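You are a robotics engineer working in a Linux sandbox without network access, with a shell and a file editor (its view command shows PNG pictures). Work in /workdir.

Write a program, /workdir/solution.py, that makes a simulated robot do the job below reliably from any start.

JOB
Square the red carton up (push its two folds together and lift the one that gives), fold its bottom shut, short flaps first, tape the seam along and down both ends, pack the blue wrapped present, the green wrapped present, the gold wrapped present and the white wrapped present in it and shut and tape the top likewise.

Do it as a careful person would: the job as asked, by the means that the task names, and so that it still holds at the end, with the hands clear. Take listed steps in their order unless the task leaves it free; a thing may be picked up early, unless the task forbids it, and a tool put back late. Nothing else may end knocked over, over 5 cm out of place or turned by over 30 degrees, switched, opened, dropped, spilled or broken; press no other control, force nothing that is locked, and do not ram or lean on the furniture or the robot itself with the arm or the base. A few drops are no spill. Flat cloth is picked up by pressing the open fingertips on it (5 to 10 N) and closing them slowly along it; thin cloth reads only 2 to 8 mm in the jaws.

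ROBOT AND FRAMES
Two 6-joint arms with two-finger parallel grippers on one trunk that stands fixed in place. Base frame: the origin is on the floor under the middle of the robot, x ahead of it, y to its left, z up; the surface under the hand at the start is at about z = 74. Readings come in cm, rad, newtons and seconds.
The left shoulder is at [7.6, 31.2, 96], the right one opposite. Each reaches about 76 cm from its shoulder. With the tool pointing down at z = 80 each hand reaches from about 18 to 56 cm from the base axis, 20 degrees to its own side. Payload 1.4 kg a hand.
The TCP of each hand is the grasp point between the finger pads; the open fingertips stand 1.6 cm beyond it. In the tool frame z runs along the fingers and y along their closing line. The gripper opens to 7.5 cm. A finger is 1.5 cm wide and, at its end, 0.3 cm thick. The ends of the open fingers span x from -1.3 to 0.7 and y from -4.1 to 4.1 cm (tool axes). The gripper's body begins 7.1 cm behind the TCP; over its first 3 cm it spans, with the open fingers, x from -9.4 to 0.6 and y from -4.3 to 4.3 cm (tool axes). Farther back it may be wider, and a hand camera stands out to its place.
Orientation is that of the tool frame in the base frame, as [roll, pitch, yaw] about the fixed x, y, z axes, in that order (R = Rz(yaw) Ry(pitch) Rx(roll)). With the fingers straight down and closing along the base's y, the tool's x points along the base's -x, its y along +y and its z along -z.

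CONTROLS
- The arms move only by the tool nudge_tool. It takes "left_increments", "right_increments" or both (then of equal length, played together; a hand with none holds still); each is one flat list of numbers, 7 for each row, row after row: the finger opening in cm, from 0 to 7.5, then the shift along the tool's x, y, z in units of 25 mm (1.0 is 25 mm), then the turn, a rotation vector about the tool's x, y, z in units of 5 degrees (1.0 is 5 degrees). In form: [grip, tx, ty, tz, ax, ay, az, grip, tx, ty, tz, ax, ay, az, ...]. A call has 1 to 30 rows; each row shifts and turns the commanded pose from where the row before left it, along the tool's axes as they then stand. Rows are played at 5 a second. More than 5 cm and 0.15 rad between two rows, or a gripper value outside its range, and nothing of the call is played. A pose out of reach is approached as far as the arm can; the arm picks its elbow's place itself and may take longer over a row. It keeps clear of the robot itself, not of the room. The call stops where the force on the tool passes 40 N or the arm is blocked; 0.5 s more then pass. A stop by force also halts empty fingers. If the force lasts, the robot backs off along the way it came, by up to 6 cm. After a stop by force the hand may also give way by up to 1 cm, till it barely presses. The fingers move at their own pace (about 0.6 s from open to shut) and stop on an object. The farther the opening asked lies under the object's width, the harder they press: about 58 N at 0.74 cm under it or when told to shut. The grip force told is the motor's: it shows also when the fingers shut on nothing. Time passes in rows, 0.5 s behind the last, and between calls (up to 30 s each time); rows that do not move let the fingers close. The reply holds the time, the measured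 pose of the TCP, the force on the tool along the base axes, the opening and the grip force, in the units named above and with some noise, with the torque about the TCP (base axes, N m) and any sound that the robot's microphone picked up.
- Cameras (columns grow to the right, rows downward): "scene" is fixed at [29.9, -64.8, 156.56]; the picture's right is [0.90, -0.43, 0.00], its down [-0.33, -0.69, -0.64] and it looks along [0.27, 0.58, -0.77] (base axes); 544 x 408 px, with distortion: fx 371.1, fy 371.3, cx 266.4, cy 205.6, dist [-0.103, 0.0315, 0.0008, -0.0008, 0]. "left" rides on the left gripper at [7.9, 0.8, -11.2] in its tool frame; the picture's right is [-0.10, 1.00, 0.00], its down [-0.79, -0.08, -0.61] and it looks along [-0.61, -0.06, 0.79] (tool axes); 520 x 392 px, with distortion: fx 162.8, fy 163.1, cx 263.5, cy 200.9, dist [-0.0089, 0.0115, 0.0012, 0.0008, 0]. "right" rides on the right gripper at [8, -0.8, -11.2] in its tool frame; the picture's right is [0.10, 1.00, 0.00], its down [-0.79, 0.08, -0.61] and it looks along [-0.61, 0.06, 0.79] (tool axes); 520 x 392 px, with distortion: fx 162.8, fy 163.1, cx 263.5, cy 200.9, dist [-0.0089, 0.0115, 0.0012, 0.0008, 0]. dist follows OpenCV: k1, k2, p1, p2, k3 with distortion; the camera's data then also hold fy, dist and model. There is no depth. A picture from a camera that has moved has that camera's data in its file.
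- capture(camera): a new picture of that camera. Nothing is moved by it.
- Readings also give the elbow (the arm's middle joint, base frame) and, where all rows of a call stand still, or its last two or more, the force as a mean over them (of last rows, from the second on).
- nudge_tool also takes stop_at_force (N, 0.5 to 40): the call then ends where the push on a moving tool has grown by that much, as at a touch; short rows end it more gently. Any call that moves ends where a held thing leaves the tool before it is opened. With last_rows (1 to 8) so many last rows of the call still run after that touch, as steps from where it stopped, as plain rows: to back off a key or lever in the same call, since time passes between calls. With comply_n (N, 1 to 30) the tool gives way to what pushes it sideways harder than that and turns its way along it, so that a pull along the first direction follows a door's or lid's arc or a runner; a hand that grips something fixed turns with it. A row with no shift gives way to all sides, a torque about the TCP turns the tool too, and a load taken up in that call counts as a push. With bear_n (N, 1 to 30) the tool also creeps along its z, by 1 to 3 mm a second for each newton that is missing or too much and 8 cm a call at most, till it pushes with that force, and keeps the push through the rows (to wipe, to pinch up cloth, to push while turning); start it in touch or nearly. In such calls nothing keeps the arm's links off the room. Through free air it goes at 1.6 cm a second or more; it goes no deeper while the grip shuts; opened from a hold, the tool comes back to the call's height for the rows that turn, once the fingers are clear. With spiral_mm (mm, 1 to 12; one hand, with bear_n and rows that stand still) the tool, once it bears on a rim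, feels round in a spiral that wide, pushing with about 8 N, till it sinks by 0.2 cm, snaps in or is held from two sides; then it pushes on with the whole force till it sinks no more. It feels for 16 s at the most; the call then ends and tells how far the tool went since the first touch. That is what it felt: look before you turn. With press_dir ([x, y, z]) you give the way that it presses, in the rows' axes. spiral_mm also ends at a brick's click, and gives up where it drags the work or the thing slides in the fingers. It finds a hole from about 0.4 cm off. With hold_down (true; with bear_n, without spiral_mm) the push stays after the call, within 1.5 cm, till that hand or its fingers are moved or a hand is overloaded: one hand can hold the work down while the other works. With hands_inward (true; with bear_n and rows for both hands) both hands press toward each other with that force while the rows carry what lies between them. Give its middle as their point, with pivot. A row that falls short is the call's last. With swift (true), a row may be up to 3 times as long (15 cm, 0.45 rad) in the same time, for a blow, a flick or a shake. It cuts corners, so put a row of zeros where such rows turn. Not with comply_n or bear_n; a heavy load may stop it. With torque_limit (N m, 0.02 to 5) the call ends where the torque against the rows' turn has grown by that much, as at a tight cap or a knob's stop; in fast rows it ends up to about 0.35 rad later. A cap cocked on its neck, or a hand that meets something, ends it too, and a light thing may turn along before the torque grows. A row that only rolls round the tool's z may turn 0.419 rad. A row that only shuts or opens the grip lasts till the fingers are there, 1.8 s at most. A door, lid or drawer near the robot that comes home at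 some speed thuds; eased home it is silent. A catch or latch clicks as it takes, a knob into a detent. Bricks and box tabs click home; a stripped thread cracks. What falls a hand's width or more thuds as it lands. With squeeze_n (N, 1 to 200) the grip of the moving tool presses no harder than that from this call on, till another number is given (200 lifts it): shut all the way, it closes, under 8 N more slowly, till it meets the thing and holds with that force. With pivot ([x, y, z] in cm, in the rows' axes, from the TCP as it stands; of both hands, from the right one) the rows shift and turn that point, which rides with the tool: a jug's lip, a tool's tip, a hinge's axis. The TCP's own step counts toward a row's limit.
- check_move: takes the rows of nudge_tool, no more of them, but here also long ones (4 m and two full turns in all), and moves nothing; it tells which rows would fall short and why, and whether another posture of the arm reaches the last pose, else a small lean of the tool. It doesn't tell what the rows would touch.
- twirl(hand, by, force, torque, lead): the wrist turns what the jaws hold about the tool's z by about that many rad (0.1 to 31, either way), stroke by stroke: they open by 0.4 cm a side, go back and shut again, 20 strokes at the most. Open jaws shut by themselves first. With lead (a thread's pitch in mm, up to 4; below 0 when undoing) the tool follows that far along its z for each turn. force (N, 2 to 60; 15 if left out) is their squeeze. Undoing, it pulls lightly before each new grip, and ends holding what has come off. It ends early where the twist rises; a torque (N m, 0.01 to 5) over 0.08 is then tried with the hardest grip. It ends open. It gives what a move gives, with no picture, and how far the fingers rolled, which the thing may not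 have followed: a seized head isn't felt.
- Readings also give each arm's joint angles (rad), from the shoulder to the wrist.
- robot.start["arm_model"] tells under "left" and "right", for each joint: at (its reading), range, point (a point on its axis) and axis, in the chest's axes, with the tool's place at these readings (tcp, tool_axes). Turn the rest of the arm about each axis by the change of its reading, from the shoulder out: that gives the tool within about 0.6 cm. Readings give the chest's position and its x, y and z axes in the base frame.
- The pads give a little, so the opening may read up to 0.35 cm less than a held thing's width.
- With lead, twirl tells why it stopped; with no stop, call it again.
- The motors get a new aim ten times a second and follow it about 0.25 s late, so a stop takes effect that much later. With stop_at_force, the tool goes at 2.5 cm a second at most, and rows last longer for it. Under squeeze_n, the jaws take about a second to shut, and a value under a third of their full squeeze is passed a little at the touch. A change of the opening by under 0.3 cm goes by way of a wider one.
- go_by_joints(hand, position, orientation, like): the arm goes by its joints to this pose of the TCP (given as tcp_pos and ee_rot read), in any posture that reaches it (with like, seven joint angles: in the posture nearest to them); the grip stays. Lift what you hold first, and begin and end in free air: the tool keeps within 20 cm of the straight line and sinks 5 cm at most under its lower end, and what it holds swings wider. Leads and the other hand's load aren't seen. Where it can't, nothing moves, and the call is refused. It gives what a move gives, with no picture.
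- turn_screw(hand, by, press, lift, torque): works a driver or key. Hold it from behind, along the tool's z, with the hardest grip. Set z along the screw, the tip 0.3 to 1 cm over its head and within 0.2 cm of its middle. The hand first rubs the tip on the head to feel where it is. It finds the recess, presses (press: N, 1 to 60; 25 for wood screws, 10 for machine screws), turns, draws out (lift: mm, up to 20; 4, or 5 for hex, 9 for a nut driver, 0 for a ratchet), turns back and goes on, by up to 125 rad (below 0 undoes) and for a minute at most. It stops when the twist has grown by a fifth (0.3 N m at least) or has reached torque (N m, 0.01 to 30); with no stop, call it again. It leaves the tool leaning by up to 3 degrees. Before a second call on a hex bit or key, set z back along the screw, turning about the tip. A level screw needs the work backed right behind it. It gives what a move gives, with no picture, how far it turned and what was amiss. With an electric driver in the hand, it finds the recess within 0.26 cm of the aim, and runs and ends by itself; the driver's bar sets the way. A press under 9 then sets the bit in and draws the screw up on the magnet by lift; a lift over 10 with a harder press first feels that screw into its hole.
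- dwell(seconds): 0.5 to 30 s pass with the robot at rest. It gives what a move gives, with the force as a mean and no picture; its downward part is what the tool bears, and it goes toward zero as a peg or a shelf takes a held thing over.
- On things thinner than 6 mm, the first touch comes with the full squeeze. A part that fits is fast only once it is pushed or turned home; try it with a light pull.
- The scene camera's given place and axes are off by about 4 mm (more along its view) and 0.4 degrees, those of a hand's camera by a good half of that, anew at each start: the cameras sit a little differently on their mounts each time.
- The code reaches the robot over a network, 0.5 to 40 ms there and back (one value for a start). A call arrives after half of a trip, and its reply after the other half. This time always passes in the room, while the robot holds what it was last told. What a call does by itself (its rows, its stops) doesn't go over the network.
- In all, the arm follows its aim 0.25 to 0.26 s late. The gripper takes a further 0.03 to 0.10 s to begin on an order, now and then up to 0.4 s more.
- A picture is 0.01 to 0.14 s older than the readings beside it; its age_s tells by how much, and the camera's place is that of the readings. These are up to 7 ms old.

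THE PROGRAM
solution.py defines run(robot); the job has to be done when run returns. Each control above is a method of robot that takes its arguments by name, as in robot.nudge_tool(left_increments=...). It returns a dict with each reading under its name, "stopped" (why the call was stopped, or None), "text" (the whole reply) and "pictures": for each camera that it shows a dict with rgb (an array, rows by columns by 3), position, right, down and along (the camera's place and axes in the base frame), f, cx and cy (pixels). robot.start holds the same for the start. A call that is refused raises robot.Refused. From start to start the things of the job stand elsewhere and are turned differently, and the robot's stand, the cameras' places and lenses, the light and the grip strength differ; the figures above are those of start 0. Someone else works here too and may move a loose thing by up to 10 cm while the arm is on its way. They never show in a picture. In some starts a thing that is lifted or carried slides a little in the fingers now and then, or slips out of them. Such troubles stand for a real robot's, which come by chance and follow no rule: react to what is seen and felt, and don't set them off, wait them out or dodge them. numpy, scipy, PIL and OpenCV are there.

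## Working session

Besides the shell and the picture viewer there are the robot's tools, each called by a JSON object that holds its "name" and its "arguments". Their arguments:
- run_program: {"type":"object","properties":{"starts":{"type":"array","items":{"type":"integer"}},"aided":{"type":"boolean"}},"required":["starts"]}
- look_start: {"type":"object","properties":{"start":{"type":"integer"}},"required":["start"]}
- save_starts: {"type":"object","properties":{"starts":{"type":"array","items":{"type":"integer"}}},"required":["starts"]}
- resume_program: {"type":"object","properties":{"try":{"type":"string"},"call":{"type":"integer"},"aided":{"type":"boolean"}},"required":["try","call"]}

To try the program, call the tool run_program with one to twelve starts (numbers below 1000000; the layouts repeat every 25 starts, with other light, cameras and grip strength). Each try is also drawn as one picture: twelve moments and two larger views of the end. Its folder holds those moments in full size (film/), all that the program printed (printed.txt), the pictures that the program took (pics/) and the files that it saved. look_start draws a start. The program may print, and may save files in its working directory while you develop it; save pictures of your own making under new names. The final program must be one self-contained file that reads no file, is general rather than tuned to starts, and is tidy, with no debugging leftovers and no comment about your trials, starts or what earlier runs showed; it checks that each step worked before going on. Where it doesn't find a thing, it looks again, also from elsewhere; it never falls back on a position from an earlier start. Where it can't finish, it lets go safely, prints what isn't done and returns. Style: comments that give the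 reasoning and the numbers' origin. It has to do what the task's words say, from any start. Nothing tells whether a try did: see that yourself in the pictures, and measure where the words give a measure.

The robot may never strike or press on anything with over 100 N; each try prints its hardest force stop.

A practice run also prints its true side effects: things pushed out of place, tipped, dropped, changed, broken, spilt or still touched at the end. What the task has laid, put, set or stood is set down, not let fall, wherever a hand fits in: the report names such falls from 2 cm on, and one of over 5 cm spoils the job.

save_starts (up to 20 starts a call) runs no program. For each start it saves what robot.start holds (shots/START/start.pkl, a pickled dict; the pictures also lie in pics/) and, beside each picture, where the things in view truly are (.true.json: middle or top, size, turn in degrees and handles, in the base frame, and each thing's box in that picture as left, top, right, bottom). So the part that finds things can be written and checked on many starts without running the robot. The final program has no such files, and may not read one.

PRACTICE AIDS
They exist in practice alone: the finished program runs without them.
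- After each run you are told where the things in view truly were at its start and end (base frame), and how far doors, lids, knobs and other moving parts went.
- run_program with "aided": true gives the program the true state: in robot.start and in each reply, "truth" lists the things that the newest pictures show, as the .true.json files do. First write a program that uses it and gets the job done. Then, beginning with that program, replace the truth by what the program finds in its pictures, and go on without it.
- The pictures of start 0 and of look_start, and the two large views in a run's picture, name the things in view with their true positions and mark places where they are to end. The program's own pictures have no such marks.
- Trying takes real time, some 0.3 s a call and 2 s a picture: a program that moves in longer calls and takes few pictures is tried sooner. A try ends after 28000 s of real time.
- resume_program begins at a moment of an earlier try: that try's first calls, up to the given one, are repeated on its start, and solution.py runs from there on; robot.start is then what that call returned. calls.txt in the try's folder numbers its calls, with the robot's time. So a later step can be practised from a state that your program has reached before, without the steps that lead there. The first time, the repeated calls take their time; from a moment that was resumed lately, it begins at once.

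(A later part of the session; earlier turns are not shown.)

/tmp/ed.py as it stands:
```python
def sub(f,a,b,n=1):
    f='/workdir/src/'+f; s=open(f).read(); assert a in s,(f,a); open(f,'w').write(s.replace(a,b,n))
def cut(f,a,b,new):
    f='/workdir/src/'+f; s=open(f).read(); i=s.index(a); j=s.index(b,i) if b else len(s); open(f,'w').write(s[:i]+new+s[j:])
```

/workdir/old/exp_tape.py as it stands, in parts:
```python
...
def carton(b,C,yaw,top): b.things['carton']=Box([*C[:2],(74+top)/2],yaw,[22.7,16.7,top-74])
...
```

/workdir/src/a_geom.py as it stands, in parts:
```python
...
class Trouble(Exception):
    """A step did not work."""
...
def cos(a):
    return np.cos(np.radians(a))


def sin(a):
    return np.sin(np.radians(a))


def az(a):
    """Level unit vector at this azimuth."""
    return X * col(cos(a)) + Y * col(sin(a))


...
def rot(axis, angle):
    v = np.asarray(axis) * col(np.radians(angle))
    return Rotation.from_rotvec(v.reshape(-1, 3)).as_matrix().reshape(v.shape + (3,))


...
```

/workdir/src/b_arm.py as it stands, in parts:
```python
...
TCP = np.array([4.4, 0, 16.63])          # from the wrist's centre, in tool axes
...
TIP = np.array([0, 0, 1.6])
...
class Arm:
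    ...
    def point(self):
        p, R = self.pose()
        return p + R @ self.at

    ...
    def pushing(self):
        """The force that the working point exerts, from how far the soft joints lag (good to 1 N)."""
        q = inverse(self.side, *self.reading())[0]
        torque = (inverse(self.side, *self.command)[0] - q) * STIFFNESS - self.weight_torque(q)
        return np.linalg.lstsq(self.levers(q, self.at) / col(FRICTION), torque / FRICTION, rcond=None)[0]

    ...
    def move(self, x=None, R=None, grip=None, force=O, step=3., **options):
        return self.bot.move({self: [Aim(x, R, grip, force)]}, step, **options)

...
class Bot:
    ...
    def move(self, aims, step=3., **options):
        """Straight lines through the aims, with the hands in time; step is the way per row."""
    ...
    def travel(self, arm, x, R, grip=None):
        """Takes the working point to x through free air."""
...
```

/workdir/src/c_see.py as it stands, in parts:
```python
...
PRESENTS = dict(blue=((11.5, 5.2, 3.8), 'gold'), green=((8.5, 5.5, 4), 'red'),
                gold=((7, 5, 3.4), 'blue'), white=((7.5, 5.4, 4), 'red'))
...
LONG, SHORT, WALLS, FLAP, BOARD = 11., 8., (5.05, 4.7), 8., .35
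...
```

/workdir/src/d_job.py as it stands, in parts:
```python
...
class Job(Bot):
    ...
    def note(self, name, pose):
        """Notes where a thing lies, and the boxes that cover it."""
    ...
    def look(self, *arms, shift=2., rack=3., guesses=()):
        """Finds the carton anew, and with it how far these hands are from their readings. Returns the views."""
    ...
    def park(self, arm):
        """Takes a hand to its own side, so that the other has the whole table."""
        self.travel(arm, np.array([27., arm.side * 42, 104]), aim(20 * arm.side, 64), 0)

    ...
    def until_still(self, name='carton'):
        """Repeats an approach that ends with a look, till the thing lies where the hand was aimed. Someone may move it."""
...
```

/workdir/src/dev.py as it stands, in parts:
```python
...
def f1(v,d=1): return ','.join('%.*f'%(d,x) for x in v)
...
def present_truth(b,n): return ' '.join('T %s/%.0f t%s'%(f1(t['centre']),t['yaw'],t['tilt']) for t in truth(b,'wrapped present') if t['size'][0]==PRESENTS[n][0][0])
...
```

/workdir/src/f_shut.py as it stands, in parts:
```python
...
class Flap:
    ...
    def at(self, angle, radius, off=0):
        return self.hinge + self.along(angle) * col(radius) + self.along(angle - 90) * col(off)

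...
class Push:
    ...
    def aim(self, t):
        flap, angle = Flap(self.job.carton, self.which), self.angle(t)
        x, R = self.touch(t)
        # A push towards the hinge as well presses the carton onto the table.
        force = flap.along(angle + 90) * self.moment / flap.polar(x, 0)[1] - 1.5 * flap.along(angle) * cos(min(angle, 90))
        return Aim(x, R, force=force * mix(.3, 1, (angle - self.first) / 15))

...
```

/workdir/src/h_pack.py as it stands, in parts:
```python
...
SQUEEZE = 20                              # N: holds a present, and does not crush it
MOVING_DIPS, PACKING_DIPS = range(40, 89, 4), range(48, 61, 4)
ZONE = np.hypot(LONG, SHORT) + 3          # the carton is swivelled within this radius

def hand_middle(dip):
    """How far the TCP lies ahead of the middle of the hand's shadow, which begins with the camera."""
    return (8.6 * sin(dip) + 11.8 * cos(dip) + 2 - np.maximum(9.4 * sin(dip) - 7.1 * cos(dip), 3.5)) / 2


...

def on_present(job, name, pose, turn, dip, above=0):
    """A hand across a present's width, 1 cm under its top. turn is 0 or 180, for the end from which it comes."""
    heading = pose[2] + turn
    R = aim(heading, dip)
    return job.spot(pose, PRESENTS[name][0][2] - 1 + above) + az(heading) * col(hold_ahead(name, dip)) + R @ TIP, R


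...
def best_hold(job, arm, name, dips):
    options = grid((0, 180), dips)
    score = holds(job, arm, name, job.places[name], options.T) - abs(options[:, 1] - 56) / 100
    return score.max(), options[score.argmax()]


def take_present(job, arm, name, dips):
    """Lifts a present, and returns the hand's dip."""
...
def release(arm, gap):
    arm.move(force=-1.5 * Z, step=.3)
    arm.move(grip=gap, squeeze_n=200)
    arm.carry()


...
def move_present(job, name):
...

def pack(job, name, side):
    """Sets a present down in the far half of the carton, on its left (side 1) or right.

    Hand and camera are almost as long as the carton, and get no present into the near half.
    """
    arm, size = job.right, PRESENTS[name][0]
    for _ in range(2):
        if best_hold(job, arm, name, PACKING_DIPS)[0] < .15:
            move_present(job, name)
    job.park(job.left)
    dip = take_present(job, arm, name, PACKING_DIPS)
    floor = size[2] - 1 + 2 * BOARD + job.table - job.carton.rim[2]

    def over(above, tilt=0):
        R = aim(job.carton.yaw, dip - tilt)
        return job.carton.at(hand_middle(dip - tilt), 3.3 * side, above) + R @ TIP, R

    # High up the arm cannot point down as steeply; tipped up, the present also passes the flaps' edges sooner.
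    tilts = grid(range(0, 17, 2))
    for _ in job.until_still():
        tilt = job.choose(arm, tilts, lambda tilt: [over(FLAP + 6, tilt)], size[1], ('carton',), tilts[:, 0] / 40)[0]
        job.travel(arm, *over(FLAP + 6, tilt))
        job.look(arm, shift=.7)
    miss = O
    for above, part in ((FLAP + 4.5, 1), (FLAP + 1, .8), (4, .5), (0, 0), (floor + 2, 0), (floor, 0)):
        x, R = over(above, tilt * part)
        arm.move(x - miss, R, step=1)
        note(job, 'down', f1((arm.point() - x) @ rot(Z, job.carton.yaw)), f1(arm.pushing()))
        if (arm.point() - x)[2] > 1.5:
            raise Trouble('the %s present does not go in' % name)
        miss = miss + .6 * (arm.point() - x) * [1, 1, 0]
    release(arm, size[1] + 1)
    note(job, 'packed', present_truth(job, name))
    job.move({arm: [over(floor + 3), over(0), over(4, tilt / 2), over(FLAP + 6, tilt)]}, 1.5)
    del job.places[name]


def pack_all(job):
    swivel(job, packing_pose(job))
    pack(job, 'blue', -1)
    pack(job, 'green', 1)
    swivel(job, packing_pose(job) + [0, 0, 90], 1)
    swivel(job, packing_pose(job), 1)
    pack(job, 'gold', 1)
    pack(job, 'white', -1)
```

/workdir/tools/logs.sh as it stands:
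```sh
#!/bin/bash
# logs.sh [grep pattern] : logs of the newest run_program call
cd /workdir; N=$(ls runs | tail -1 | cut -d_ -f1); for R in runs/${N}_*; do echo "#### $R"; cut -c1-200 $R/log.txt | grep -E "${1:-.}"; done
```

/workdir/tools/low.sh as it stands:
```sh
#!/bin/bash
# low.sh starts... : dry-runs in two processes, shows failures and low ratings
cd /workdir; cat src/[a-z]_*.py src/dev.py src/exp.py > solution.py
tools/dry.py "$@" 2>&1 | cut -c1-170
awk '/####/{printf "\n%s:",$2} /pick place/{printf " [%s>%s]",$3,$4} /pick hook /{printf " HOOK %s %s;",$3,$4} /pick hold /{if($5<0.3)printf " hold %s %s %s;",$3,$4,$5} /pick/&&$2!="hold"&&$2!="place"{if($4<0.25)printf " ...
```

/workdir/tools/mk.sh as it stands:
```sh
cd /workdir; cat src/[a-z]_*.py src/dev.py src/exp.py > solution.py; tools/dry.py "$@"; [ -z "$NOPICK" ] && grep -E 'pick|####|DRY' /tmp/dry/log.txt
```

View /workdir/view/a.jpg

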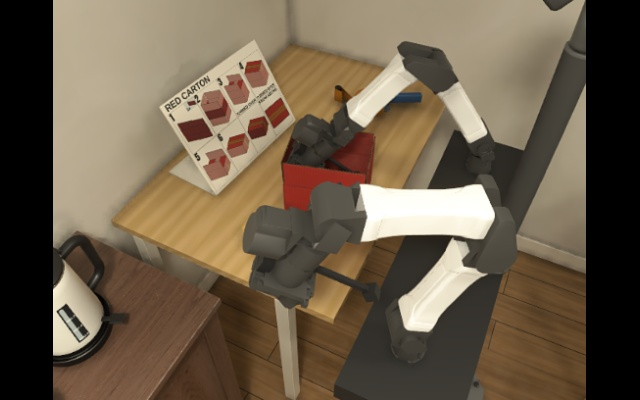

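```bash
cd /workdir; cat tools/ed.py; python3 - <<'E'
import sys; sys.path.insert(0,'tools')
from ed import *
cut('h_pack.py','def hand_middle','def on_present','''def hand_front(dip):
    """How far the hand's shadow reaches ahead of the TCP. With the camera it is 21 cm long, the carton 22."""
    return np.maximum(9.4 * sin(dip) - 4.5 * cos(dip), 3.5)


def hold_ahead(name, dip):
    """How far ahead of its middle a present is held, so that it ends just within the hand's shadow."""
    return PRESENTS[name][0][0] / 2 + .6 - hand_front(dip)


''')
cut('h_pack.py','def pack(job','def pack_all','''def pack(job, name, side):
    """Sets a present down in the far half of the carton, at its left (side 1) or right wall.

    A finger is 2.5 cm thick above the present. The hand leans by 15 degrees, which takes that away from the wall
    and leaves room for a second present. The hand may brush the walls: the light carton then centres itself.
    """
    arm, size, lean = job.right, PRESENTS[name][0], 15
    for _ in range(2):
        if best_hold(job, arm, name, PACKING_DIPS)[0] < .15:
            move_present(job, name)
    job.park(job.left)
    dip = take_present(job, arm, name, PACKING_DIPS)
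    floor = (size[2] - 1) * cos(lean) + size[1] / 2 * sin(lean) + 2 * BOARD + job.table - job.carton.rim[2]

    def over(back, across, above):
        R = rot(az(job.carton.yaw), side * lean) @ aim(job.carton.yaw, dip)
        return job.carton.at(LONG - hand_front(dip) - back, side * across, above) + R @ TIP, R

    # First the present passes the far flap's edge, then the camera the near one's.
    way = [(1.2, 2.2, FLAP + 6.5), (1.2, 2.2, FLAP + 5), (1.2, 2.2, FLAP + 1.3), (-.3, 2.6, FLAP + .3),
           (-.3, 3.2, 4), (-.1, 3.9, 0), (-.1, 3.9, floor + 2), (-.1, 3.9, floor)]

    def lower():
        miss = O
        for k in range(1, len(way)):
            x, R = over(*way[k])
            arm.move(x - miss, R, step=1)
            note(job, 'down', f1((arm.point() - x) @ rot(Z, job.carton.yaw)), f1(arm.pushing()))
            if (arm.point() - x)[2] > 1.5:
                job.move({arm: [over(*point) for point in way[k - 1::-1]]}, 1.5)
                return False
            if k < 3:
                miss = miss + .6 * (arm.point() - x) * [1, 1, 0]
        return True

    for _ in range(3):
        for _ in job.until_still():
            job.travel(arm, *over(*way[0]))
            job.look(arm, shift=.7)
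        if lower():
            break
    else:
        raise Trouble('the %s present does not go in' % name)
    release(arm, size[1] + 1)
    job.move({arm: [over(.3, 3.2, floor + 3), over(.3, 2.5, 0), over(.3, 2.5, FLAP), over(.3, 2.5, FLAP + 6)]}, 1.5)
    note(job, 'packed', present_truth(job, name))
    del job.places[name]


''')
sub('h_pack.py',"range(48, 61, 4)","range(48, 57, 4)")
E
tools/mk.sh; tools/low.sh 100 101 102 103 104 105 106 107 108 109 110 111
```

```text
def sub(f,a,b,n=1):
    f='/workdir/src/'+f; s=open(f).read(); assert a in s,(f,a); open(f,'w').write(s.replace(a,b,n))
def cut(f,a,b,new):
    f='/workdir/src/'+f; s=open(f).read(); i=s.index(a); j=s.index(b,i) if b else len(s); open(f,'w').write(s[:i]+new+s[j:])
resume at call 360
dry ok sim 372 cpu 8.2
   pick swivel right 1.00 [  0. -10.   1.  -1.   1.]
   pick hold blue right 1.00 [ 0. 56.]
   pick hold green right 1.00 [ 0. 56.]
   pick swivel right 0.99 [  0. -20.   1.   1.   1.]
   pick swivel right 0.78 [-3. 10. -1.  1.  1.]
   pick hold gold left 1.00 [180.  56.]
   pick place gold 1.18 0.60 [53.49  9.   15.  ]
   pick hold gold right 0.92 [ 0. 48.]
   pick hold white right 1.00 [ 0. 56.]
   pick swivel right 1.00 [  0. -10.   1.  -1.  -1.]
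DRY why [m0.88 carton/ball18 3.9] [m0.91 carton/ball17 2.8] [m1.02 carton/ball18 3.5] [m1.06 carton/ball17 2.2] [m1.15 carton/ball17 0.6] [m0.96 carton/ball18 0.4]
   pick __init__ right 0.32 [80. 30. 70.]
   pick __init__ left 1.00 [ 0. 35. 60.]
   pick lock_short_flaps left 1.00 [42.]
   pick lock_short_flaps right 0.96 [88. 54.]
   pick __init__ right 1.00 [90. 20. 35.]
   pick __init__ left 1.00 [70. 20. 35.]
   pick take_gun right 0.98 [0.]
   pick flatten left 1.00 [-30.  60.]
   pick hold_aside left 1.00 [ -5. -80.  46.]
   pick fetching right 1.00 [30.]
   pick take_gun right 1.00 [0.]
100 dry ok sim 821 cpu 35.3
101 dry ok sim 767 cpu 32.7
102 dry ok sim 739 cpu 39.5
103 dry ok sim 784 cpu 34.3
104 dry ok sim 804 cpu 41.4
105   line 1206 raise_fold(job)
  line 1131 lay_out(job)
  line 1123 drag(job, way[:9])
  line 1104 job.travel(arm, poses[0][0] + 4 * Z, poses[0][1], 0)
  line 387 way, room = self.route(arm, goal, max(grip, arm.gap()))
  line 378 raise Trouble('no free way for the %s hand' % arm.name)
 Trouble('no free way for the left hand')
106 dry ok sim 793 cpu 35.3
107 dry ok sim 777 cpu 29.8
108 dry ok sim 770 cpu 30.4
109   line 2005 PLAN=[('survey',survey),('clear',clear_table),('square',square),('turn1',lambda b:turn_over(b,X,-90,np.r_[b.work[:2]+[-1.5,2],-98])),('swive
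  line 1265 go([(1, 0, force), (1, 0, 0), (1, 1.5, 0), (1, 4, 0)], .7)
  line 1259 if not job.move(aims, step):
 Trouble('the left hand cannot reach [43.  6. 87.]')
110 dry ok sim 796 cpu 30.3
111 dry ok sim 794 cpu 27.0

100: HOOK left 1.42; [white>1.11] HOOK right 1.39; hold gold left 0.21; [gold>1.10] [blue>1.02] [green>1.20]
101: [blue>1.19] [white>1.10] [gold>1.19]
102: [gold>1.18] [blue>0.68]
103: [blue>1.14] HOOK left 1.40; [white>0.89] [blue>0.80] hold gold left 0.19; [gold>1.09]
104: HOOK left 1.45; [white>1.07] [blue>1.20] [green>1.15] [gold>1.18]
105: [blue>0.67] [gold>1.06]
106: [blue>1.18] [gold>1.19] HOOK left 1.30; [green>1.08] [white>1.19]
107: [blue>1.19] [gold>1.20] [white>1.18]
108: [blue>1.10] [green>1.19] [white>1.14]
109:
110: [blue>1.19] [green>1.18] [gold>1.12] [white>1.10]
111: [green>1.19] HOOK right 1.40; [gold>1.07] hold blue left 0.27; [blue>1.19] [white>1.16]
```

{"name": "resume_program", "arguments": {"try": "056_start101", "call": 360, "aided": true}}

```text
start 101: the program ran to its end; ended at 1242 s after 352 calls; force stops 0; side effects: none; picture: runs/059_start101/film.png
truly, at the start (base frame, cm): red carton middle [49.6, -23.3, 74.2], turned -78.0 degrees; wrapped present middle [36.0, 3.9, 75.9], turned -14.0 degrees; red carton inside top [45.2, -24.3, 82.3], turned -78.0 degrees; wrapped present middle [36.9, 16.5, 76.0], turned -100.0 degrees; wrapped present middle [53.6, 11.4, 75.7], turned 150.0 degrees; wrapped present middle [49.3, 0.7, 76.0], turned 114.0 degrees; red carton left bottom flap middle [40.4, -22.2, 74.8], turned to 0.0 degrees (shut 90.0, open 0.0); red carton front bottom flap middle [40.7, -25.2, 74.2], turned to 0.0 degrees (shut 90.0, open 0.0); red carton left wall middle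 [49.0, -20.4, 74.8], turned to 2.0 degrees (shut 90.0, open 0.0); red carton back bottom flap middle [44.0, -40.9, 75.1], turned to 0.0 degrees (shut 90.0, open 0.0); red carton left top flap middle [57.5, -18.6, 74.8], turned to 0.0 degrees (shut 90.0, open 0.0); red carton back wall middle [52.9, -39.0, 75.1], turned to 178.0 degrees (shut 90.0, open 0.0); red carton front top flap middle [58.5, -21.5, 74.2], turned to 0.0 degrees (shut 90.0, open 0.0); kettle switch middle [63.8, 51.3, 85.8], turned to 0.0 degrees (shut 0.0, open 14.0); red carton back top flap middle [61.8, -37.1, 75.1], turned to 0.0 degrees (shut 90.0, open 0.0)
truly, at the end (base frame, cm): blue tape gun middle [58.6, -57.2, 76.9], turned -6.0 degrees; red carton back top flap middle [46.7, -10.8, 84.3], turned to 90.2 degrees (shut 90.0, open 0.0); red carton back wall middle [48.8, -7.3, 79.2], turned to 91.2 degrees (shut 90.0, open 0.0); red carton right top flap middle [38.6, -10.7, 83.9], turned to 90.0 degrees (shut 90.0, open 0.0); red carton right wall middle [35.1, -8.6, 79.2], turned to 88.8 degrees (shut 90.0, open 0.0); red carton back bottom flap middle [46.7, -10.8, 74.2], turned to 90.0 degrees (shut 90.0, open 0.0); red carton front top flap middle [42.7, -18.0, 84.3], turned to 90.2 degrees (shut 90.0, open 0.0); carton leaflet middle [79.9, -18.8, 87.3], turned -96.0 degrees
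truly, parts that move: red carton left bottom flap turns from 90 (shut) to 0 (open) degrees: 0 at the start, 0 to 89.9 on the way, 89.7 at the end; red carton front bottom flap turns from 90 (shut) to 0 (open) degrees: 0 at the start, 0 to 90.2 on the way, 90 at the end; red carton left wall turns from 90 (shut) to 0 (open) degrees: 2 at the start, 2 to 90.4 on the way, 88.8 at the end; red carton back bottom flap turns from 90 (shut) to 0 (open) degrees: 0 at the start, 0 to 90 on the way, 90 at the end; red carton left top flap turns from 90 (shut) to 0 (open) degrees: 0 at the start, -1.7 to 124 on the way, 90 at the end; red carton back wall turns from 90 (shut) to 0 (open) degrees: 178 at the start, 89.6 to 178 on the way, 91.2 at the end; red carton front top flap turns from 90 (shut) to 0 (open) degrees: 0 at the start, -17.9 to 90.3 on the way, 90.2 at the end; kettle switch turns from 0 (shut) to 14 (open) degrees: 0 at the start, 0 to 0 on the way, 0 at the end
```

```bash
cd /workdir; tools/logs.sh | cut -c1-150 | sed 's/ [a-z]b90//g'
```

```text
#### runs/059_start101
== pack 360 t654
   pick swivel right 1.00 [  0. -10.   1.  -1.   1.]
364 see 41.5,-11.5,79.2/-5 r89 f0,0,0,0 q0.70 r -0.2,-0.8,-0.1,-1.2,0.6,3.7 T 41.5,-12.2,79.2/-4 r90 
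372 see 41.2,-11.6,79.2/16 r90 f0,0,0,0 q0.61 r 0.1,-0.8,-0.1,-1.2,0.1,3.8 T 41.5,-12.7,79.2/17 r90 2s
   pick hold blue right 1.00 [ 0. 56.]
379 took blue gap 5.21 34.6,6.8,13.8 T 34.2,6.4,75.9/15 t0 T 41.5,-12.7,79.2/17 r90
383 see 41.7,-12.4,79.2/16 r91 f0,0,0,0 q0.62 r 0.1,-0.7,-0.0,-2.3,0.6,3.2 T 41.5,-12.7,79.2/17 r90 
384 down -0.2,0.2,-0.5 0.0,-0.0,1.1 T 41.5,-12.7,79.2/17 r90
385 down -0.0,0.0,-0.4 0.2,0.0,0.8 T 41.5,-12.7,79.2/17 r90
386 down -0.3,-0.1,-0.8 -0.5,0.2,1.9 T 41.5,-12.7,79.2/17 r90
387 down -0.1,0.0,-0.3 0.5,0.2,0.4 T 41.5,-12.7,79.2/17 r90
388 down -0.0,-0.0,-0.4 0.1,0.2,1.0 T 41.5,-12.7,79.2/17 r90
389 down -0.1,-0.1,-0.4 0.1,0.2,0.9 T 41.5,-12.7,79.2/17 r90
390 down 0.1,-0.1,-0.1 0.6,0.2,-0.1 T 41.6,-12.5,79.3/17 r90
393 packed T 47.0,-15.4,76.6/18 t0 T 41.6,-12.7,79.2/17 r90
   pick hold green right 1.00 [ 0. 56.]
400 took green gap 5.49 36.8,17.9,80.0 T 36.8,16.5,76.0/-100 t0 T 41.6,-12.7,79.2/17 r90
404 see 41.8,-12.3,79.2/16 r91 f0,0,0,0 q0.63 r 0.0,-0.7,-0.4,-1.9,-0.9,3.1 T 41.6,-12.7,79.2/17 r90 
405 down -0.0,-0.1,-0.7 -0.6,-0.2,2.1 T 41.6,-12.7,79.2/17 r90
406 down -0.1,0.0,-0.3 0.0,0.4,0.7 T 41.6,-12.7,79.2/17 r90
407 down -0.2,-0.1,-0.7 -0.5,-0.1,1.8 T 41.6,-12.7,79.2/17 r90
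408 down -0.1,-0.2,-0.4 -0.0,0.3,0.7 T 41.6,-12.7,79.2/17 r90
409 down -0.0,-0.3,-0.2 0.2,0.6,0.2 T 41.6,-12.7,79.3/17 r90
410 down 0.0,-0.2,-0.2 0.3,0.7,0.3 T 41.6,-12.5,79.2/17 r90
411 down 0.0,-0.2,-0.3 0.1,0.5,0.8 T 41.6,-12.5,79.2/16 r90
414 packed T 45.6,-7.1,76.7/-167 t0 T 41.5,-12.1,79.2/16 r90
   pick swivel right 1.00 [  0. -20.   1.   1.   1.]
418 see 41.9,-12.1,79.2/16 r91 f0,0,0,0 q0.72 r 0.1,-0.8,0.1,-1.8,-0.1,3.6 T 41.5,-12.1,79.2/16 r90 
426 see 42.6,-12.8,79.2/107 r91 f0,0,0,0 q0.56 r 0.6,-0.1,-0.0,0.1,-1.0,3.7 T 42.5,-13.2,79.2/107 r90 
   pick swivel right 0.76 [-3. 10. -1.  1.  1.]
430 see 42.9,-13.1,79.2/108 r89 f0,0,0,0 q0.63 r -0.6,-0.0,0.1,-0.3,0.9,3.8 T 42.5,-13.2,79.2/107 r90 
438 see 42.3,-11.9,79.2/15 r90 f0,0,0,0 q0.61 r 0.1,-0.8,0.1,-1.4,0.2,3.8 T 42.5,-12.8,79.2/-165 r90 
   pick hold gold left 1.00 [180.  56.]
   pick hold gold left -0.06 [180.  88.]
   pick hold gold left 1.00 [180.  56.]
449 took gold gap 4.98 53.7,11.6,151.2 T 53.6,11.3,75.7/150 t0 T 42.5,-12.8,79.2/-165 r90
   pick place gold 1.18 0.60 [53.49  9.   15.  ]
   pick hold gold right 0.92 [ 0. 48.]
462 took gold gap 5.00 54.2,9.4,12.3 T 53.4,9.0,75.7/-166 t0 T 42.5,-12.8,79.2/-165 r90
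466 see 42.7,-12.5,79.2/15 r91 f0,0,0,0 q0.73 r -0.1,-0.6,-0.3,-2.4,-0.8,2.8 T 42.5,-12.8,79.2/-165 r90 
467 down 0.1,-0.0,-0.2 -0.2,0.5,0.6 T 42.5,-12.8,79.2/-165 r90
468 down 0.1,-0.0,-0.2 -0.2,0.3,0.7 T 42.5,-12.8,79.2/-165 r90
469 down -0.3,-0.1,-0.5 -0.3,0.2,1.1 T 42.5,-12.8,79.2/-165 r90
470 down 0.1,-0.1,-0.0 0.4,0.7,0.1 T 42.5,-12.8,79.2/-165 r90
471 down 0.1,-0.2,-0.0 0.3,0.7,0.3 T 42.5,-12.8,79.2/-165 r90
472 down 0.2,-0.1,-0.1 0.3,0.6,0.5 T 42.5,-12.8,79.2/-165 r90
473 down 0.1,-0.1,-0.1 0.3,0.5,0.6 T 42.5,-12.8,79.2/-165 r90
476 packed T 47.7,-7.2,76.4/-164 t0 T 42.5,-12.5,79.2/-164 r90
   pick hold white right 1.00 [ 0. 56.]
483 took white gap 5.40 45.1,16.0,60.8 T 44.8,14.6,76.0/-118 t0 T 42.5,-12.5,79.2/-164 r90
487 see 42.8,-12.3,79.2/15 r91 f0,0,0,0 q0.72 r -0.1,-0.7,0.1,-2.7,0.8,3.1 T 42.5,-12.5,79.2/-164 r90 
488 down 0.1,0.0,0.1 1.2,0.5,-0.5 T 42.5,-12.5,79.2/-164 r90
489 down -0.0,0.2,0.1 1.1,0.3,-0.7 T 42.5,-12.5,79.2/-164 r90
490 down -0.2,-0.2,-0.3 0.5,0.4,0.6 T 42.5,-12.5,79.2/-164 r90
491 down 0.1,-0.1,0.1 1.3,0.3,-0.8 T 42.5,-12.5,79.2/-164 r90
492 down -0.1,-0.0,0.0 1.2,0.3,-0.8 T 42.5,-12.5,79.2/-164 r90
493 down -0.1,-0.1,0.1 1.6,0.3,-1.2 T 42.5,-12.5,79.2/-164 r90
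494 down -0.1,-0.1,0.1 1.8,0.2,-1.4 T 42.5,-12.5,79.2/-164 r90
497 packed T 49.0,-15.1,76.7/-163 t0 T 42.6,-12.7,79.2/-164 r90
== swivel2 497 t872
   pick swivel right 1.00 [  0. -10.   1.  -1.  -1.]
501 see 42.9,-12.2,79.2/16 r92 f0,0,0,0 q0.64 r -0.1,-0.6,0.3,-0.9,0.2,3.8 T 42.6,-12.7,79.2/-164 r90 2s
509 see 41.3,-12.5,79.2/-33 r93 f0,0,0,0 q0.57 r -0.7,-0.4,0.3,-0.7,0.9,3.9 T 40.7,-12.7,79.2/147 r90 2s
== shut2 509 t888
   pick __init__ right 0.32 [80. 30. 70.]
   pick __init__ left 1.00 [ 0. 35. 60.]
514 see 41.0,-12.5,79.2/-33 r91 f0,0,0,0 q0.80 l -0.5,-0.2,0.5,-0.5,-1.4,-1.4 r 0.1,-0.5,-0.4,-2.5,-1.7,1.9 T 40.7,-12.7,79.2/147 r90  
      r th 0 got 2 r 6.5 M 27/6
      l th 0 got 2 r 6.6 M 27/-4
516 T 40.7,-12.7,79.2/147 r90 lt3
      r th 18 got 27 r 5.9 M 27/18
      l th 18 got 18 r 6.5 M 27/21
517 T 40.7,-12.7,79.2/147 r90 lt21 rt18
      r th 40 got 35 r 5.6 M 23/20
      l th 40 got 39 r 6.4 M 23/22
518 T 40.7,-12.7,79.2/147 r90 lt30 rt37
      r th 61 got 40 r 5.3 M 23/30
      l th 61 got 60 r 6.4 M 23/26
519 T 40.7,-12.7,79.2/147 r90 lt36 rt59
      r th 61 got 57 r 5.2 M 37/28
      l th 61 got 61 r 6.4 M 27/27
520 T 40.7,-12.7,79.2/147 r90 lt53 rt60
      r th 83 got 81 r 4.9 M 29/23
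      l th 83 got 83 r 6.1 M 27/21
521 T 40.7,-12.7,79.2/147 r90 lt80 rt84
      r th 105 got 104 r 4.7 M 23/23
      l th 105 got 107 r 5.5 M 23/19
522 T 40.7,-12.7,79.2/147 r90 lt102 rt110
      r th 127 got 126 r 4.5 M 24/27
      l th 127 got 127 r 5.5 M 23/23
523 T 40.7,-12.7,79.2/147 r90 bt-5 lt124 rt129
   pick lock_short_flaps left 1.00 [42.]
   pick lock_short_flaps right 0.96 [88. 54.]
530 see 40.9,-12.6,79.2/-33 r91 f0,75,0,75 q0.59 l -0.4,-0.2,0.4,-0.7,-1.5,-1.4 r 0.4,-0.8,-0.2,-1.8,-1.7,2.6 T 40.7,-12.7,79.2/147 r90 lt75
534 pressed 0.0,0.1,0.1 T 40.7,-12.7,79.2/147 r90 lt95 rt96
537 pinch 20 -0.1,0.1,-0.1 -0.4,0.7,0.7 T 40.6,-12.8,79.2/147 r90 bt20 lt96 rt97
538 pinch 30 -0.1,0.1,-0.0 -0.8,0.6,0.8 T 40.6,-12.8,79.2/147 r90 bt29 lt96 rt97
539 pinch 66 0.2,-1.3,3.0 -10.5,0.2,0.8 T 41.0,-13.9,80.2/147 r90 bt49 lt98 rt100
   pick lock_short_flaps left 0.94 [42.]
   pick lock_short_flaps right 0.96 [88. 54.]
549 see 41.4,-13.3,79.2/-33 r90 f0,75,0,75 q0.52 l -0.4,-0.2,0.5,-0.5,-1.8,-1.6 r 0.4,-0.7,-0.1,-1.8,-1.7,2.9 T 41.2,-13.4,79.2/147 r90 bt13 lt80 rt78
553 pressed -0.0,0.3,0.1 T 41.2,-13.4,79.2/147 r90 bt12 lt96 rt97
556 pinch 20 0.1,0.0,0.0 -0.3,0.2,0.2 T 41.2,-13.4,79.2/147 r90 bt20 lt96 rt98
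557 pinch 30 -0.0,-0.0,0.1 -0.2,0.2,0.3 T 41.2,-13.4,79.2/147 r90 bt30 lt97 rt98
558 pinch 66 0.1,-1.3,3.1 -9.8,0.2,0.5 T 41.5,-14.5,80.2/146 r90 bt49 lt99 rt101
   pick lock_short_flaps left 1.00 [42.]
   pick lock_short_flaps right 0.95 [88. 54.]
568 see 41.9,-13.9,79.2/-34 r90 f0,75,0,75 q0.51 l -0.4,-0.3,0.5,-0.6,-1.8,-1.6 r 0.3,-0.6,-0.1,-1.6,-1.5,3.0 T 41.8,-13.9,79.2/147 r90 bt12 lt80 rt78
572 pressed 0.2,0.1,0.2 T 41.8,-13.9,79.2/147 r90 bt12 lt96 rt96
575 pinch 20 -0.0,0.0,-0.0 -0.2,0.3,0.5 T 41.8,-14.0,79.2/147 r90 bt20 lt96 rt96
576 pinch 30 -0.1,-0.0,0.0 -0.5,0.5,0.4 T 41.7,-14.0,79.2/147 r90 bt30 lt96 rt96
577 pinch 66 0.3,-1.4,3.0 -9.7,0.4,0.4 T 42.2,-15.2,80.2/146 r90 bt49 lt99 rt100
   pick lock_short_flaps left 0.95 [37.]
   pick lock_short_flaps right 0.96 [82. 54.]
587 see 42.4,-14.4,79.2/-34 r90 f0,70,0,75 q0.51 l -0.5,-0.2,0.5,-0.4,-1.7,-1.5 r 0.3,-0.7,-0.1,-2.0,-1.3,2.9 T 42.5,-14.5,79.2/147 r90 bt12 lt80
591 pressed -0.2,0.2,-0.0 T 42.5,-14.5,79.2/147 r90 bt12 lt85 rt99
594 pinch 20 -0.1,0.1,0.3 -1.7,1.0,1.1 T 42.5,-15.0,79.2/147 r88 bt18 lt76 rt100
595 pinch 30 -0.0,0.2,0.7 -3.5,1.4,2.0 T 42.5,-15.1,79.3/147 r87 bt22 lt77 rt101
596 pinch 66 0.2,-0.1,0.8 -3.0,-0.9,1.2 T 43.4,-14.8,79.5/147 r88 bt63 ft-18 lt87 rt100
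   pick __init__ right 1.00 [80. 20. 35.]
   pick __init__ left 1.00 [70. 20. 35.]
607 see 43.5,-14.8,79.2/-33 r91 f0,85,34,85 q0.69 l -0.4,0.2,0.3,-1.6,-2.9,-1.0 r 0.2,-0.3,-0.5,-2.4,-1.8,1.3 T 43.5,-14.8,79.2/147 r88 bt35 ft-7 lt82
      r th 0 got 2 r 6.7 M 36/1
      l th 39 got 39 r 6.6 M 36/13
609 T 43.5,-14.8,79.2/147 r88 bt36 lt83 rt88
      r th 13 got 11 r 6.8 M 36/45
      l th 46 got 37 r 6.3 M 36/41
610 T 44.1,-14.6,79.2/149 r88 bt37 ft4 lt83 rt88
      r th 33 got 28 r 7.0 M 46/96
      l th 58 got 35 r 6.0 M 36/70
611 T 44.8,-14.4,79.2/149 r89 bt37 ft17 lt84 rt87
      r th 33 got 34 r 7.0 M 60/9
      l th 58 got 76 r 5.9 M 60/31
612 T 44.8,-14.4,79.2/149 r89 bt79 ft23 lt89 rt89
      r th 52 got 50 r 7.2 M 31/26
      l th 69 got 74 r 5.8 M 31/26
613 T 44.8,-14.4,79.2/149 r89 bt77 ft41 lt89 rt89
      r th 72 got 65 r 7.3 M 31/27
      l th 81 got 82 r 5.4 M 31/29
614 T 44.8,-14.4,79.2/149 r89 bt83 ft60 lt89 rt89
      r th 92 got 86 r 6.0 M 31/37
      l th 92 got 89 r 5.2 M 31/32
615 T 44.8,-14.4,79.2/149 r89 bt90 ft84 lt90 rt90
      r th 92 got 91 r 5.5 M 39/39
      l th 92 got 90 r 5.2 M 33/34
616 T 44.8,-14.4,79.2/149 r89 bt90 ft90 lt90 rt90
621 see 44.8,-14.4,79.2/-32 r91 f54,85,54,85 q0.86 l -0.4,0.1,0.4,-1.8,-2.6,-1.3 r 0.1,-0.5,-0.4,-2.5,-1.7,1.7 T 44.8,-14.4,79.2/149 r- bt57 ft53 rt88
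== tape2 621 t1110
   pick take_gun right 1.00 [0.]
628 gun gap 2.19 38.2,-64.8,28.6 T 38.1,-64.6,76.9/28 t0 T -/- r- bt57 ft53 rt88
   pick flatten left 1.00 [-30.  60.]
634 see 44.8,-14.4,79.2/-31 r91 f53,85,53,85 q0.73 l -0.4,-0.2,0.4,-1.0,-1.8,-1.7 T 44.8,-14.4,79.2/149 r89 bt53 ft53 lt88 rt88 
635 flatten -7.2,0.1,5.7 0.3,-0.5,-1.1 T 44.8,-14.4,79.2/149 r89 bt53 ft53 lt88 rt88
636 flatten -7.5,0.0,4.0 0.7,-1.0,-3.2 T 44.8,-14.4,79.2/149 r89 bt56 ft54 lt88 rt88
637 flatten -7.5,-0.2,2.0 0.1,0.7,-5.9 T 44.8,-14.4,79.2/149 r89 bt75 ft67 lt89 rt89
638 flatten -7.6,0.1,0.5 -0.0,0.0,-11.8 T 44.8,-14.4,79.2/149 r89 bt90 ft87 lt90 rt90
639 flatten -7.8,0.2,0.3 0.2,-0.4,-16.3 T 44.8,-14.4,79.2/149 r89 bt90 ft87 lt90 rt90
641 see 44.9,-14.3,79.2/-31 r91 f90,90,90,90 q0.81 l -0.2,-0.5,0.6,-1.7,-1.9,-1.8 T 44.8,-14.4,79.2/149 r89 bt90 ft87 lt90 rt90 
642 aim 14.8 2.0 g74 at 14.8,0.1,2.2 F 0.3,1.2,-0.6 T h0.6 c0.7 C -0.1,-0.2,-0.0
643 aim 14.8 -5.0 g74 at 14.8,-0.1,-4.5 F 0.5,2.0,-1.7 T h0.5 c0.6 C -0.1,-0.2,-0.0
644 aim 12.6 -5.0 g74 at 12.6,-0.1,-5.0 F -1.2,1.1,-0.4 T h0.5 c0.5 C -0.1,-0.2,-0.0
   !! 645 ['heard: rip']
645 aim 12.6 -5.0 g74 at 12.4,-0.0,-5.0 F -3.2,1.1,-0.6 T h0.5 c0.5 C -0.1,-0.2,-0.0
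646 aim 12.4 -5.0 g74 at 12.2,0.1,-5.1 F -5.2,0.3,-0.4 T h0.5 c0.6 C -0.1,-0.2,-0.0
   !! 647 ['heard: rip']
647 aim 12.2 -3.8 g74 at 12.2,0.1,-4.1 F -5.6,-0.7,0.4 T h0.5 c0.5 C -0.1,-0.2,-0.0
648 aim 12.2 -2.6 g74 at 12.2,0.0,-2.8 F -5.6,-0.2,0.1 T h0.5 c0.5 C -0.1,-0.2,-0.0
   !! 649 ['heard: rip']
649 aim 12.2 -1.4 g74 at 12.2,-0.0,-1.7 F -5.7,-0.4,0.5 T h0.5 c0.5 C -0.1,-0.2,-0.0
650 aim 12.2 -1.0 g74 at 12.4,-0.1,-1.1 F -2.7,0.3,0.4 T h0.6 c0.5 C -0.1,-0.2,-0.0
651 aim 12.4 -0.4 g74 at 12.5,-0.1,-0.7 F -2.3,0.3,0.5 T h0.6 c0.5 C -0.1,-0.2,-0.0
652 aim 12.4 0.0 g74 at 12.5,-0.1,-0.4 F -2.3,0.1,0.9 T h0.7 c0.6 C -0.1,-0.2,-0.0
653 aim 12.4 0.4 g74 at 12.3,-0.1,0.0 F -2.0,0.6,0.4 T h0.7 c0.6 C -0.1,-0.2,-0.0
654 aim 12.4 0.8 g74 at 12.0,-0.1,0.4 F -1.8,0.9,0.1 T h0.7 c0.6 C -0.1,-0.2,-0.0
655 aim 12.4 1.2 g74 at 11.9,-0.1,0.8 F -1.6,1.1,-0.0 T h0.7 c0.6 C -0.1,-0.2,-0.0
656 aim 12.4 1.6 g74 at 11.6,0.2,1.3 F -1.5,0.6,-0.0 T h0.8 c0.8 C -0.1,-0.2,-0.0
657 aim 12.4 2.0 g74 at 10.5,0.1,1.5 F -0.7,0.7,-0.3 T h0.8 c0.9 C -0.1,-0.2,-0.0
658 aim 10.5 1.2 g74 at 10.1,0.2,1.1 F 0.3,0.3,-3.2 T h0.7 c0.8 C -0.1,-0.2,-0.0
   !! 659 ['heard: rip']
659 aim 10.5 1.1 g74 at 9.9,0.1,0.9 F -0.5,0.4,-6.0 T h0.7 c0.8 C -0.1,-0.2,-0.0
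   !! 660 ['heard: rip']
660 aim 9.0 0.9 g74 at 9.0,-0.0,0.9 F -0.6,0.3,-6.4 T h0.5 c0.5 C -0.1,-0.2,-0.0
661 aim 7.5 0.9 g74 at 7.6,0.0,0.9 F -0.7,-0.1,-5.5 T h0.6 c0.7 C -0.1,-0.2,-0.0
   !! 662 ['heard: rip']
662 aim 6.0 0.9 g74 at 6.1,-0.0,0.9 F -0.7,-0.2,-5.5 T h0.5 c0.6 C -0.1,-0.2,-0.0
   pick hold_aside left 1.00 [ -5. -70.  46.]
   !! 667 ['heard: rip']
667 aim 3.5 0.9 g66 at 3.5,0.0,0.9 F -0.6,0.2,-6.0 T h0.6 c0.7 C -0.1,-0.2,-0.0
   !! 668 ['heard: rip']
668 aim 1.0 0.9 g62 at 1.1,0.1,0.9 F -1.0,-0.2,-5.5 T h0.7 c0.8 C -0.1,-0.2,-0.0
   !! 669 ['heard: rip']
669 aim -1.5 0.9 g57 at -1.5,-0.0,0.9 F -0.7,0.1,-6.1 T h0.6 c0.6 C -0.1,-0.2,-0.0
   !! 670 ['heard: rip']
670 aim -4.0 0.9 g53 at -4.1,0.1,0.9 F -0.5,0.7,-6.7 T h0.7 c0.7 C -0.1,-0.2,-0.0
   !! 671 ['heard: rip']
671 aim -6.5 0.9 g48 at -6.5,0.1,0.9 F -1.2,-0.6,-5.6 T h0.7 c0.6 C -0.1,-0.2,-0.0
   !! 672 ['heard: rip']
672 aim -9.0 0.9 g44 at -9.1,0.1,0.9 F -0.9,-0.5,-5.8 T h0.7 c0.7 C -0.1,-0.2,-0.0
   !! 673 ['heard: rip']
673 aim -9.8 0.9 g42 at -9.6,-0.1,1.1 F -1.3,-1.4,-1.4 T h0.7 c0.7 C -0.1,-0.2,-0.0
674 aim -10.3 0.9 g42 at -9.9,-0.1,1.1 F -2.2,-2.3,-0.6 T h0.6 c0.6 C -0.1,-0.2,-0.0
675 aim -10.8 0.9 g42 at -10.4,-0.1,1.1 F -2.4,-2.6,-0.5 T h0.7 c0.7 C -0.1,-0.2,-0.0
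676 aim -11.3 0.9 g42 at -11.0,-0.1,1.1 F -1.7,-1.7,-1.4 T h0.5 c0.5 C -0.1,-0.2,-0.0
677 aim -11.8 0.9 g42 at -12.4,-0.1,0.1 F -0.5,-1.4,-0.5 T h0.6 c0.6 C -0.1,-0.2,-0.0
678 aim -12.3 0.9 g42 at -12.6,-0.6,-0.6 F -2.2,-3.1,2.2 T h0.5 c0.6 C -0.1,-0.2,-0.0
679 aim -12.6 -1.7 g42 at -12.3,0.4,-1.9 F -0.8,-3.1,2.9 T h1.2 c1.2 C -0.1,-0.2,-0.0
   !! 681 ['heard: rip']
681 aim -12.3 -1.9 g42 at -12.2,0.3,-2.0 F 2.2,-2.1,0.7 T h1.0 c1.1 C -0.1,-0.2,-0.0
682 aim -12.3 -1.9 g42 at -12.1,0.2,-2.0 F 2.2,-3.8,2.4 T h0.9 c1.1 C -0.1,-0.2,-0.0
683 aim -12.3 -2.8 g42 at -12.1,0.0,-2.9 F 2.6,-3.2,1.9 T h0.8 c0.9 C -0.1,-0.2,-0.0
684 aim -12.3 -3.7 g42 at -12.2,0.0,-3.8 F 2.4,-3.5,2.3 T h0.7 c0.8 C -0.1,-0.2,-0.0
   !! 685 ['heard: rip']
685 aim -12.3 -4.6 g42 at -12.1,-0.0,-4.7 F 2.6,-3.4,2.0 T h0.7 c0.8 C -0.1,-0.2,-0.0
   !! 686 ['heard: snap, rip']
686 aim -12.3 -5.4 g42 at -12.2,0.0,-5.5 F 2.2,-3.7,2.4 T h0.7 c0.8 C -0.1,-0.2,-0.0
687 aim -12.3 -5.4 g46 at -12.2,0.2,-5.3 F -0.7,-4.8,4.3 T h0.7 c0.8 C -0.1,-0.2,-0.0
   !! 688 ['heard: snap']
688 aim -12.3 -5.4 g50 at -12.2,0.2,-5.3 F -1.5,-6.6,5.9 T h0.5 c0.8 C -0.1,-0.2,-0.0
689 aim -15.3 -5.0 g50 at -15.2,-0.0,-5.0 F -4.4,-6.9,6.6 T h0.4 c0.6 C -0.1,-0.2,-0.0
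690 aim -16.3 5.0 g50 at -16.2,0.3,5.1 F -3.1,-5.2,4.0 T h0.6 c0.7 C -0.1,-0.2,-0.0
694 see 45.0,-14.4,79.2/-31 r91 f90,90,90,90 q0.62 l -0.0,-0.1,0.3,-1.5,-2.8,-1.4 T -/- r- bt90 ft90 rt90 
== back 700 t1222
   pick fetching right 1.00 [30.]
   pick take_gun right 1.00 [0.]
706 gun gap 2.19 38.1,-65.0,29.2 T 37.9,-65.0,76.9/28 t0 T 44.8,-14.4,79.2/149 r89 bt90 ft90 rt90
== end 712 t1242
```

View /workdir/runs/059_start101/film.png

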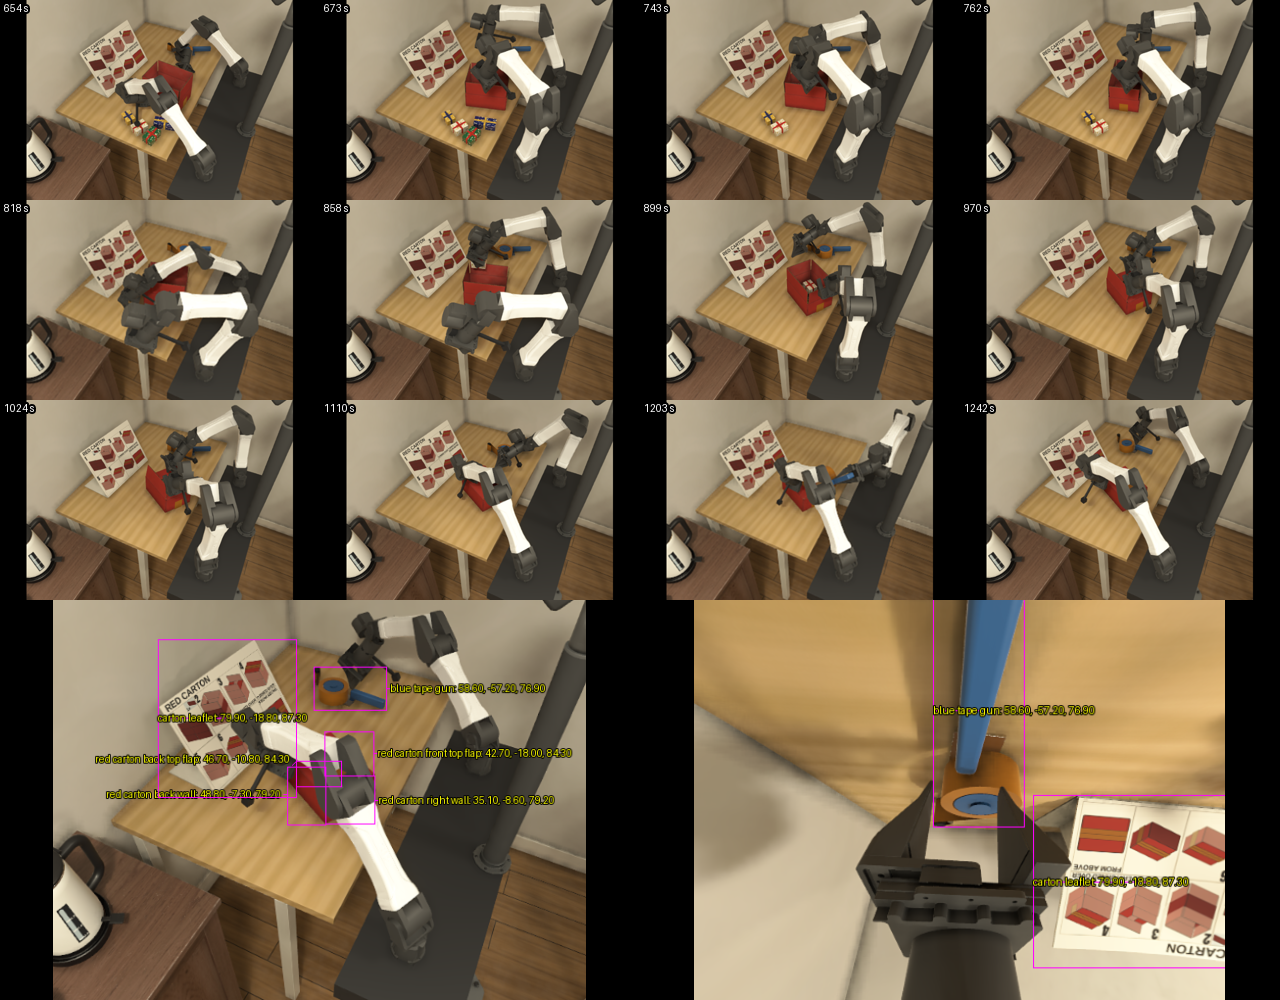

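```bash
cd /workdir; ls runs/059_start101/pics | tail -12; cat runs/059_start101/printed.txt | tail -5
```

```text
684_left.json
684_left.png
690_scene.json
690_scene.png
691_left.json
691_left.png
744_scene.json
744_scene.png
745_left.json
745_left.png
753_right.json
753_right.png
```

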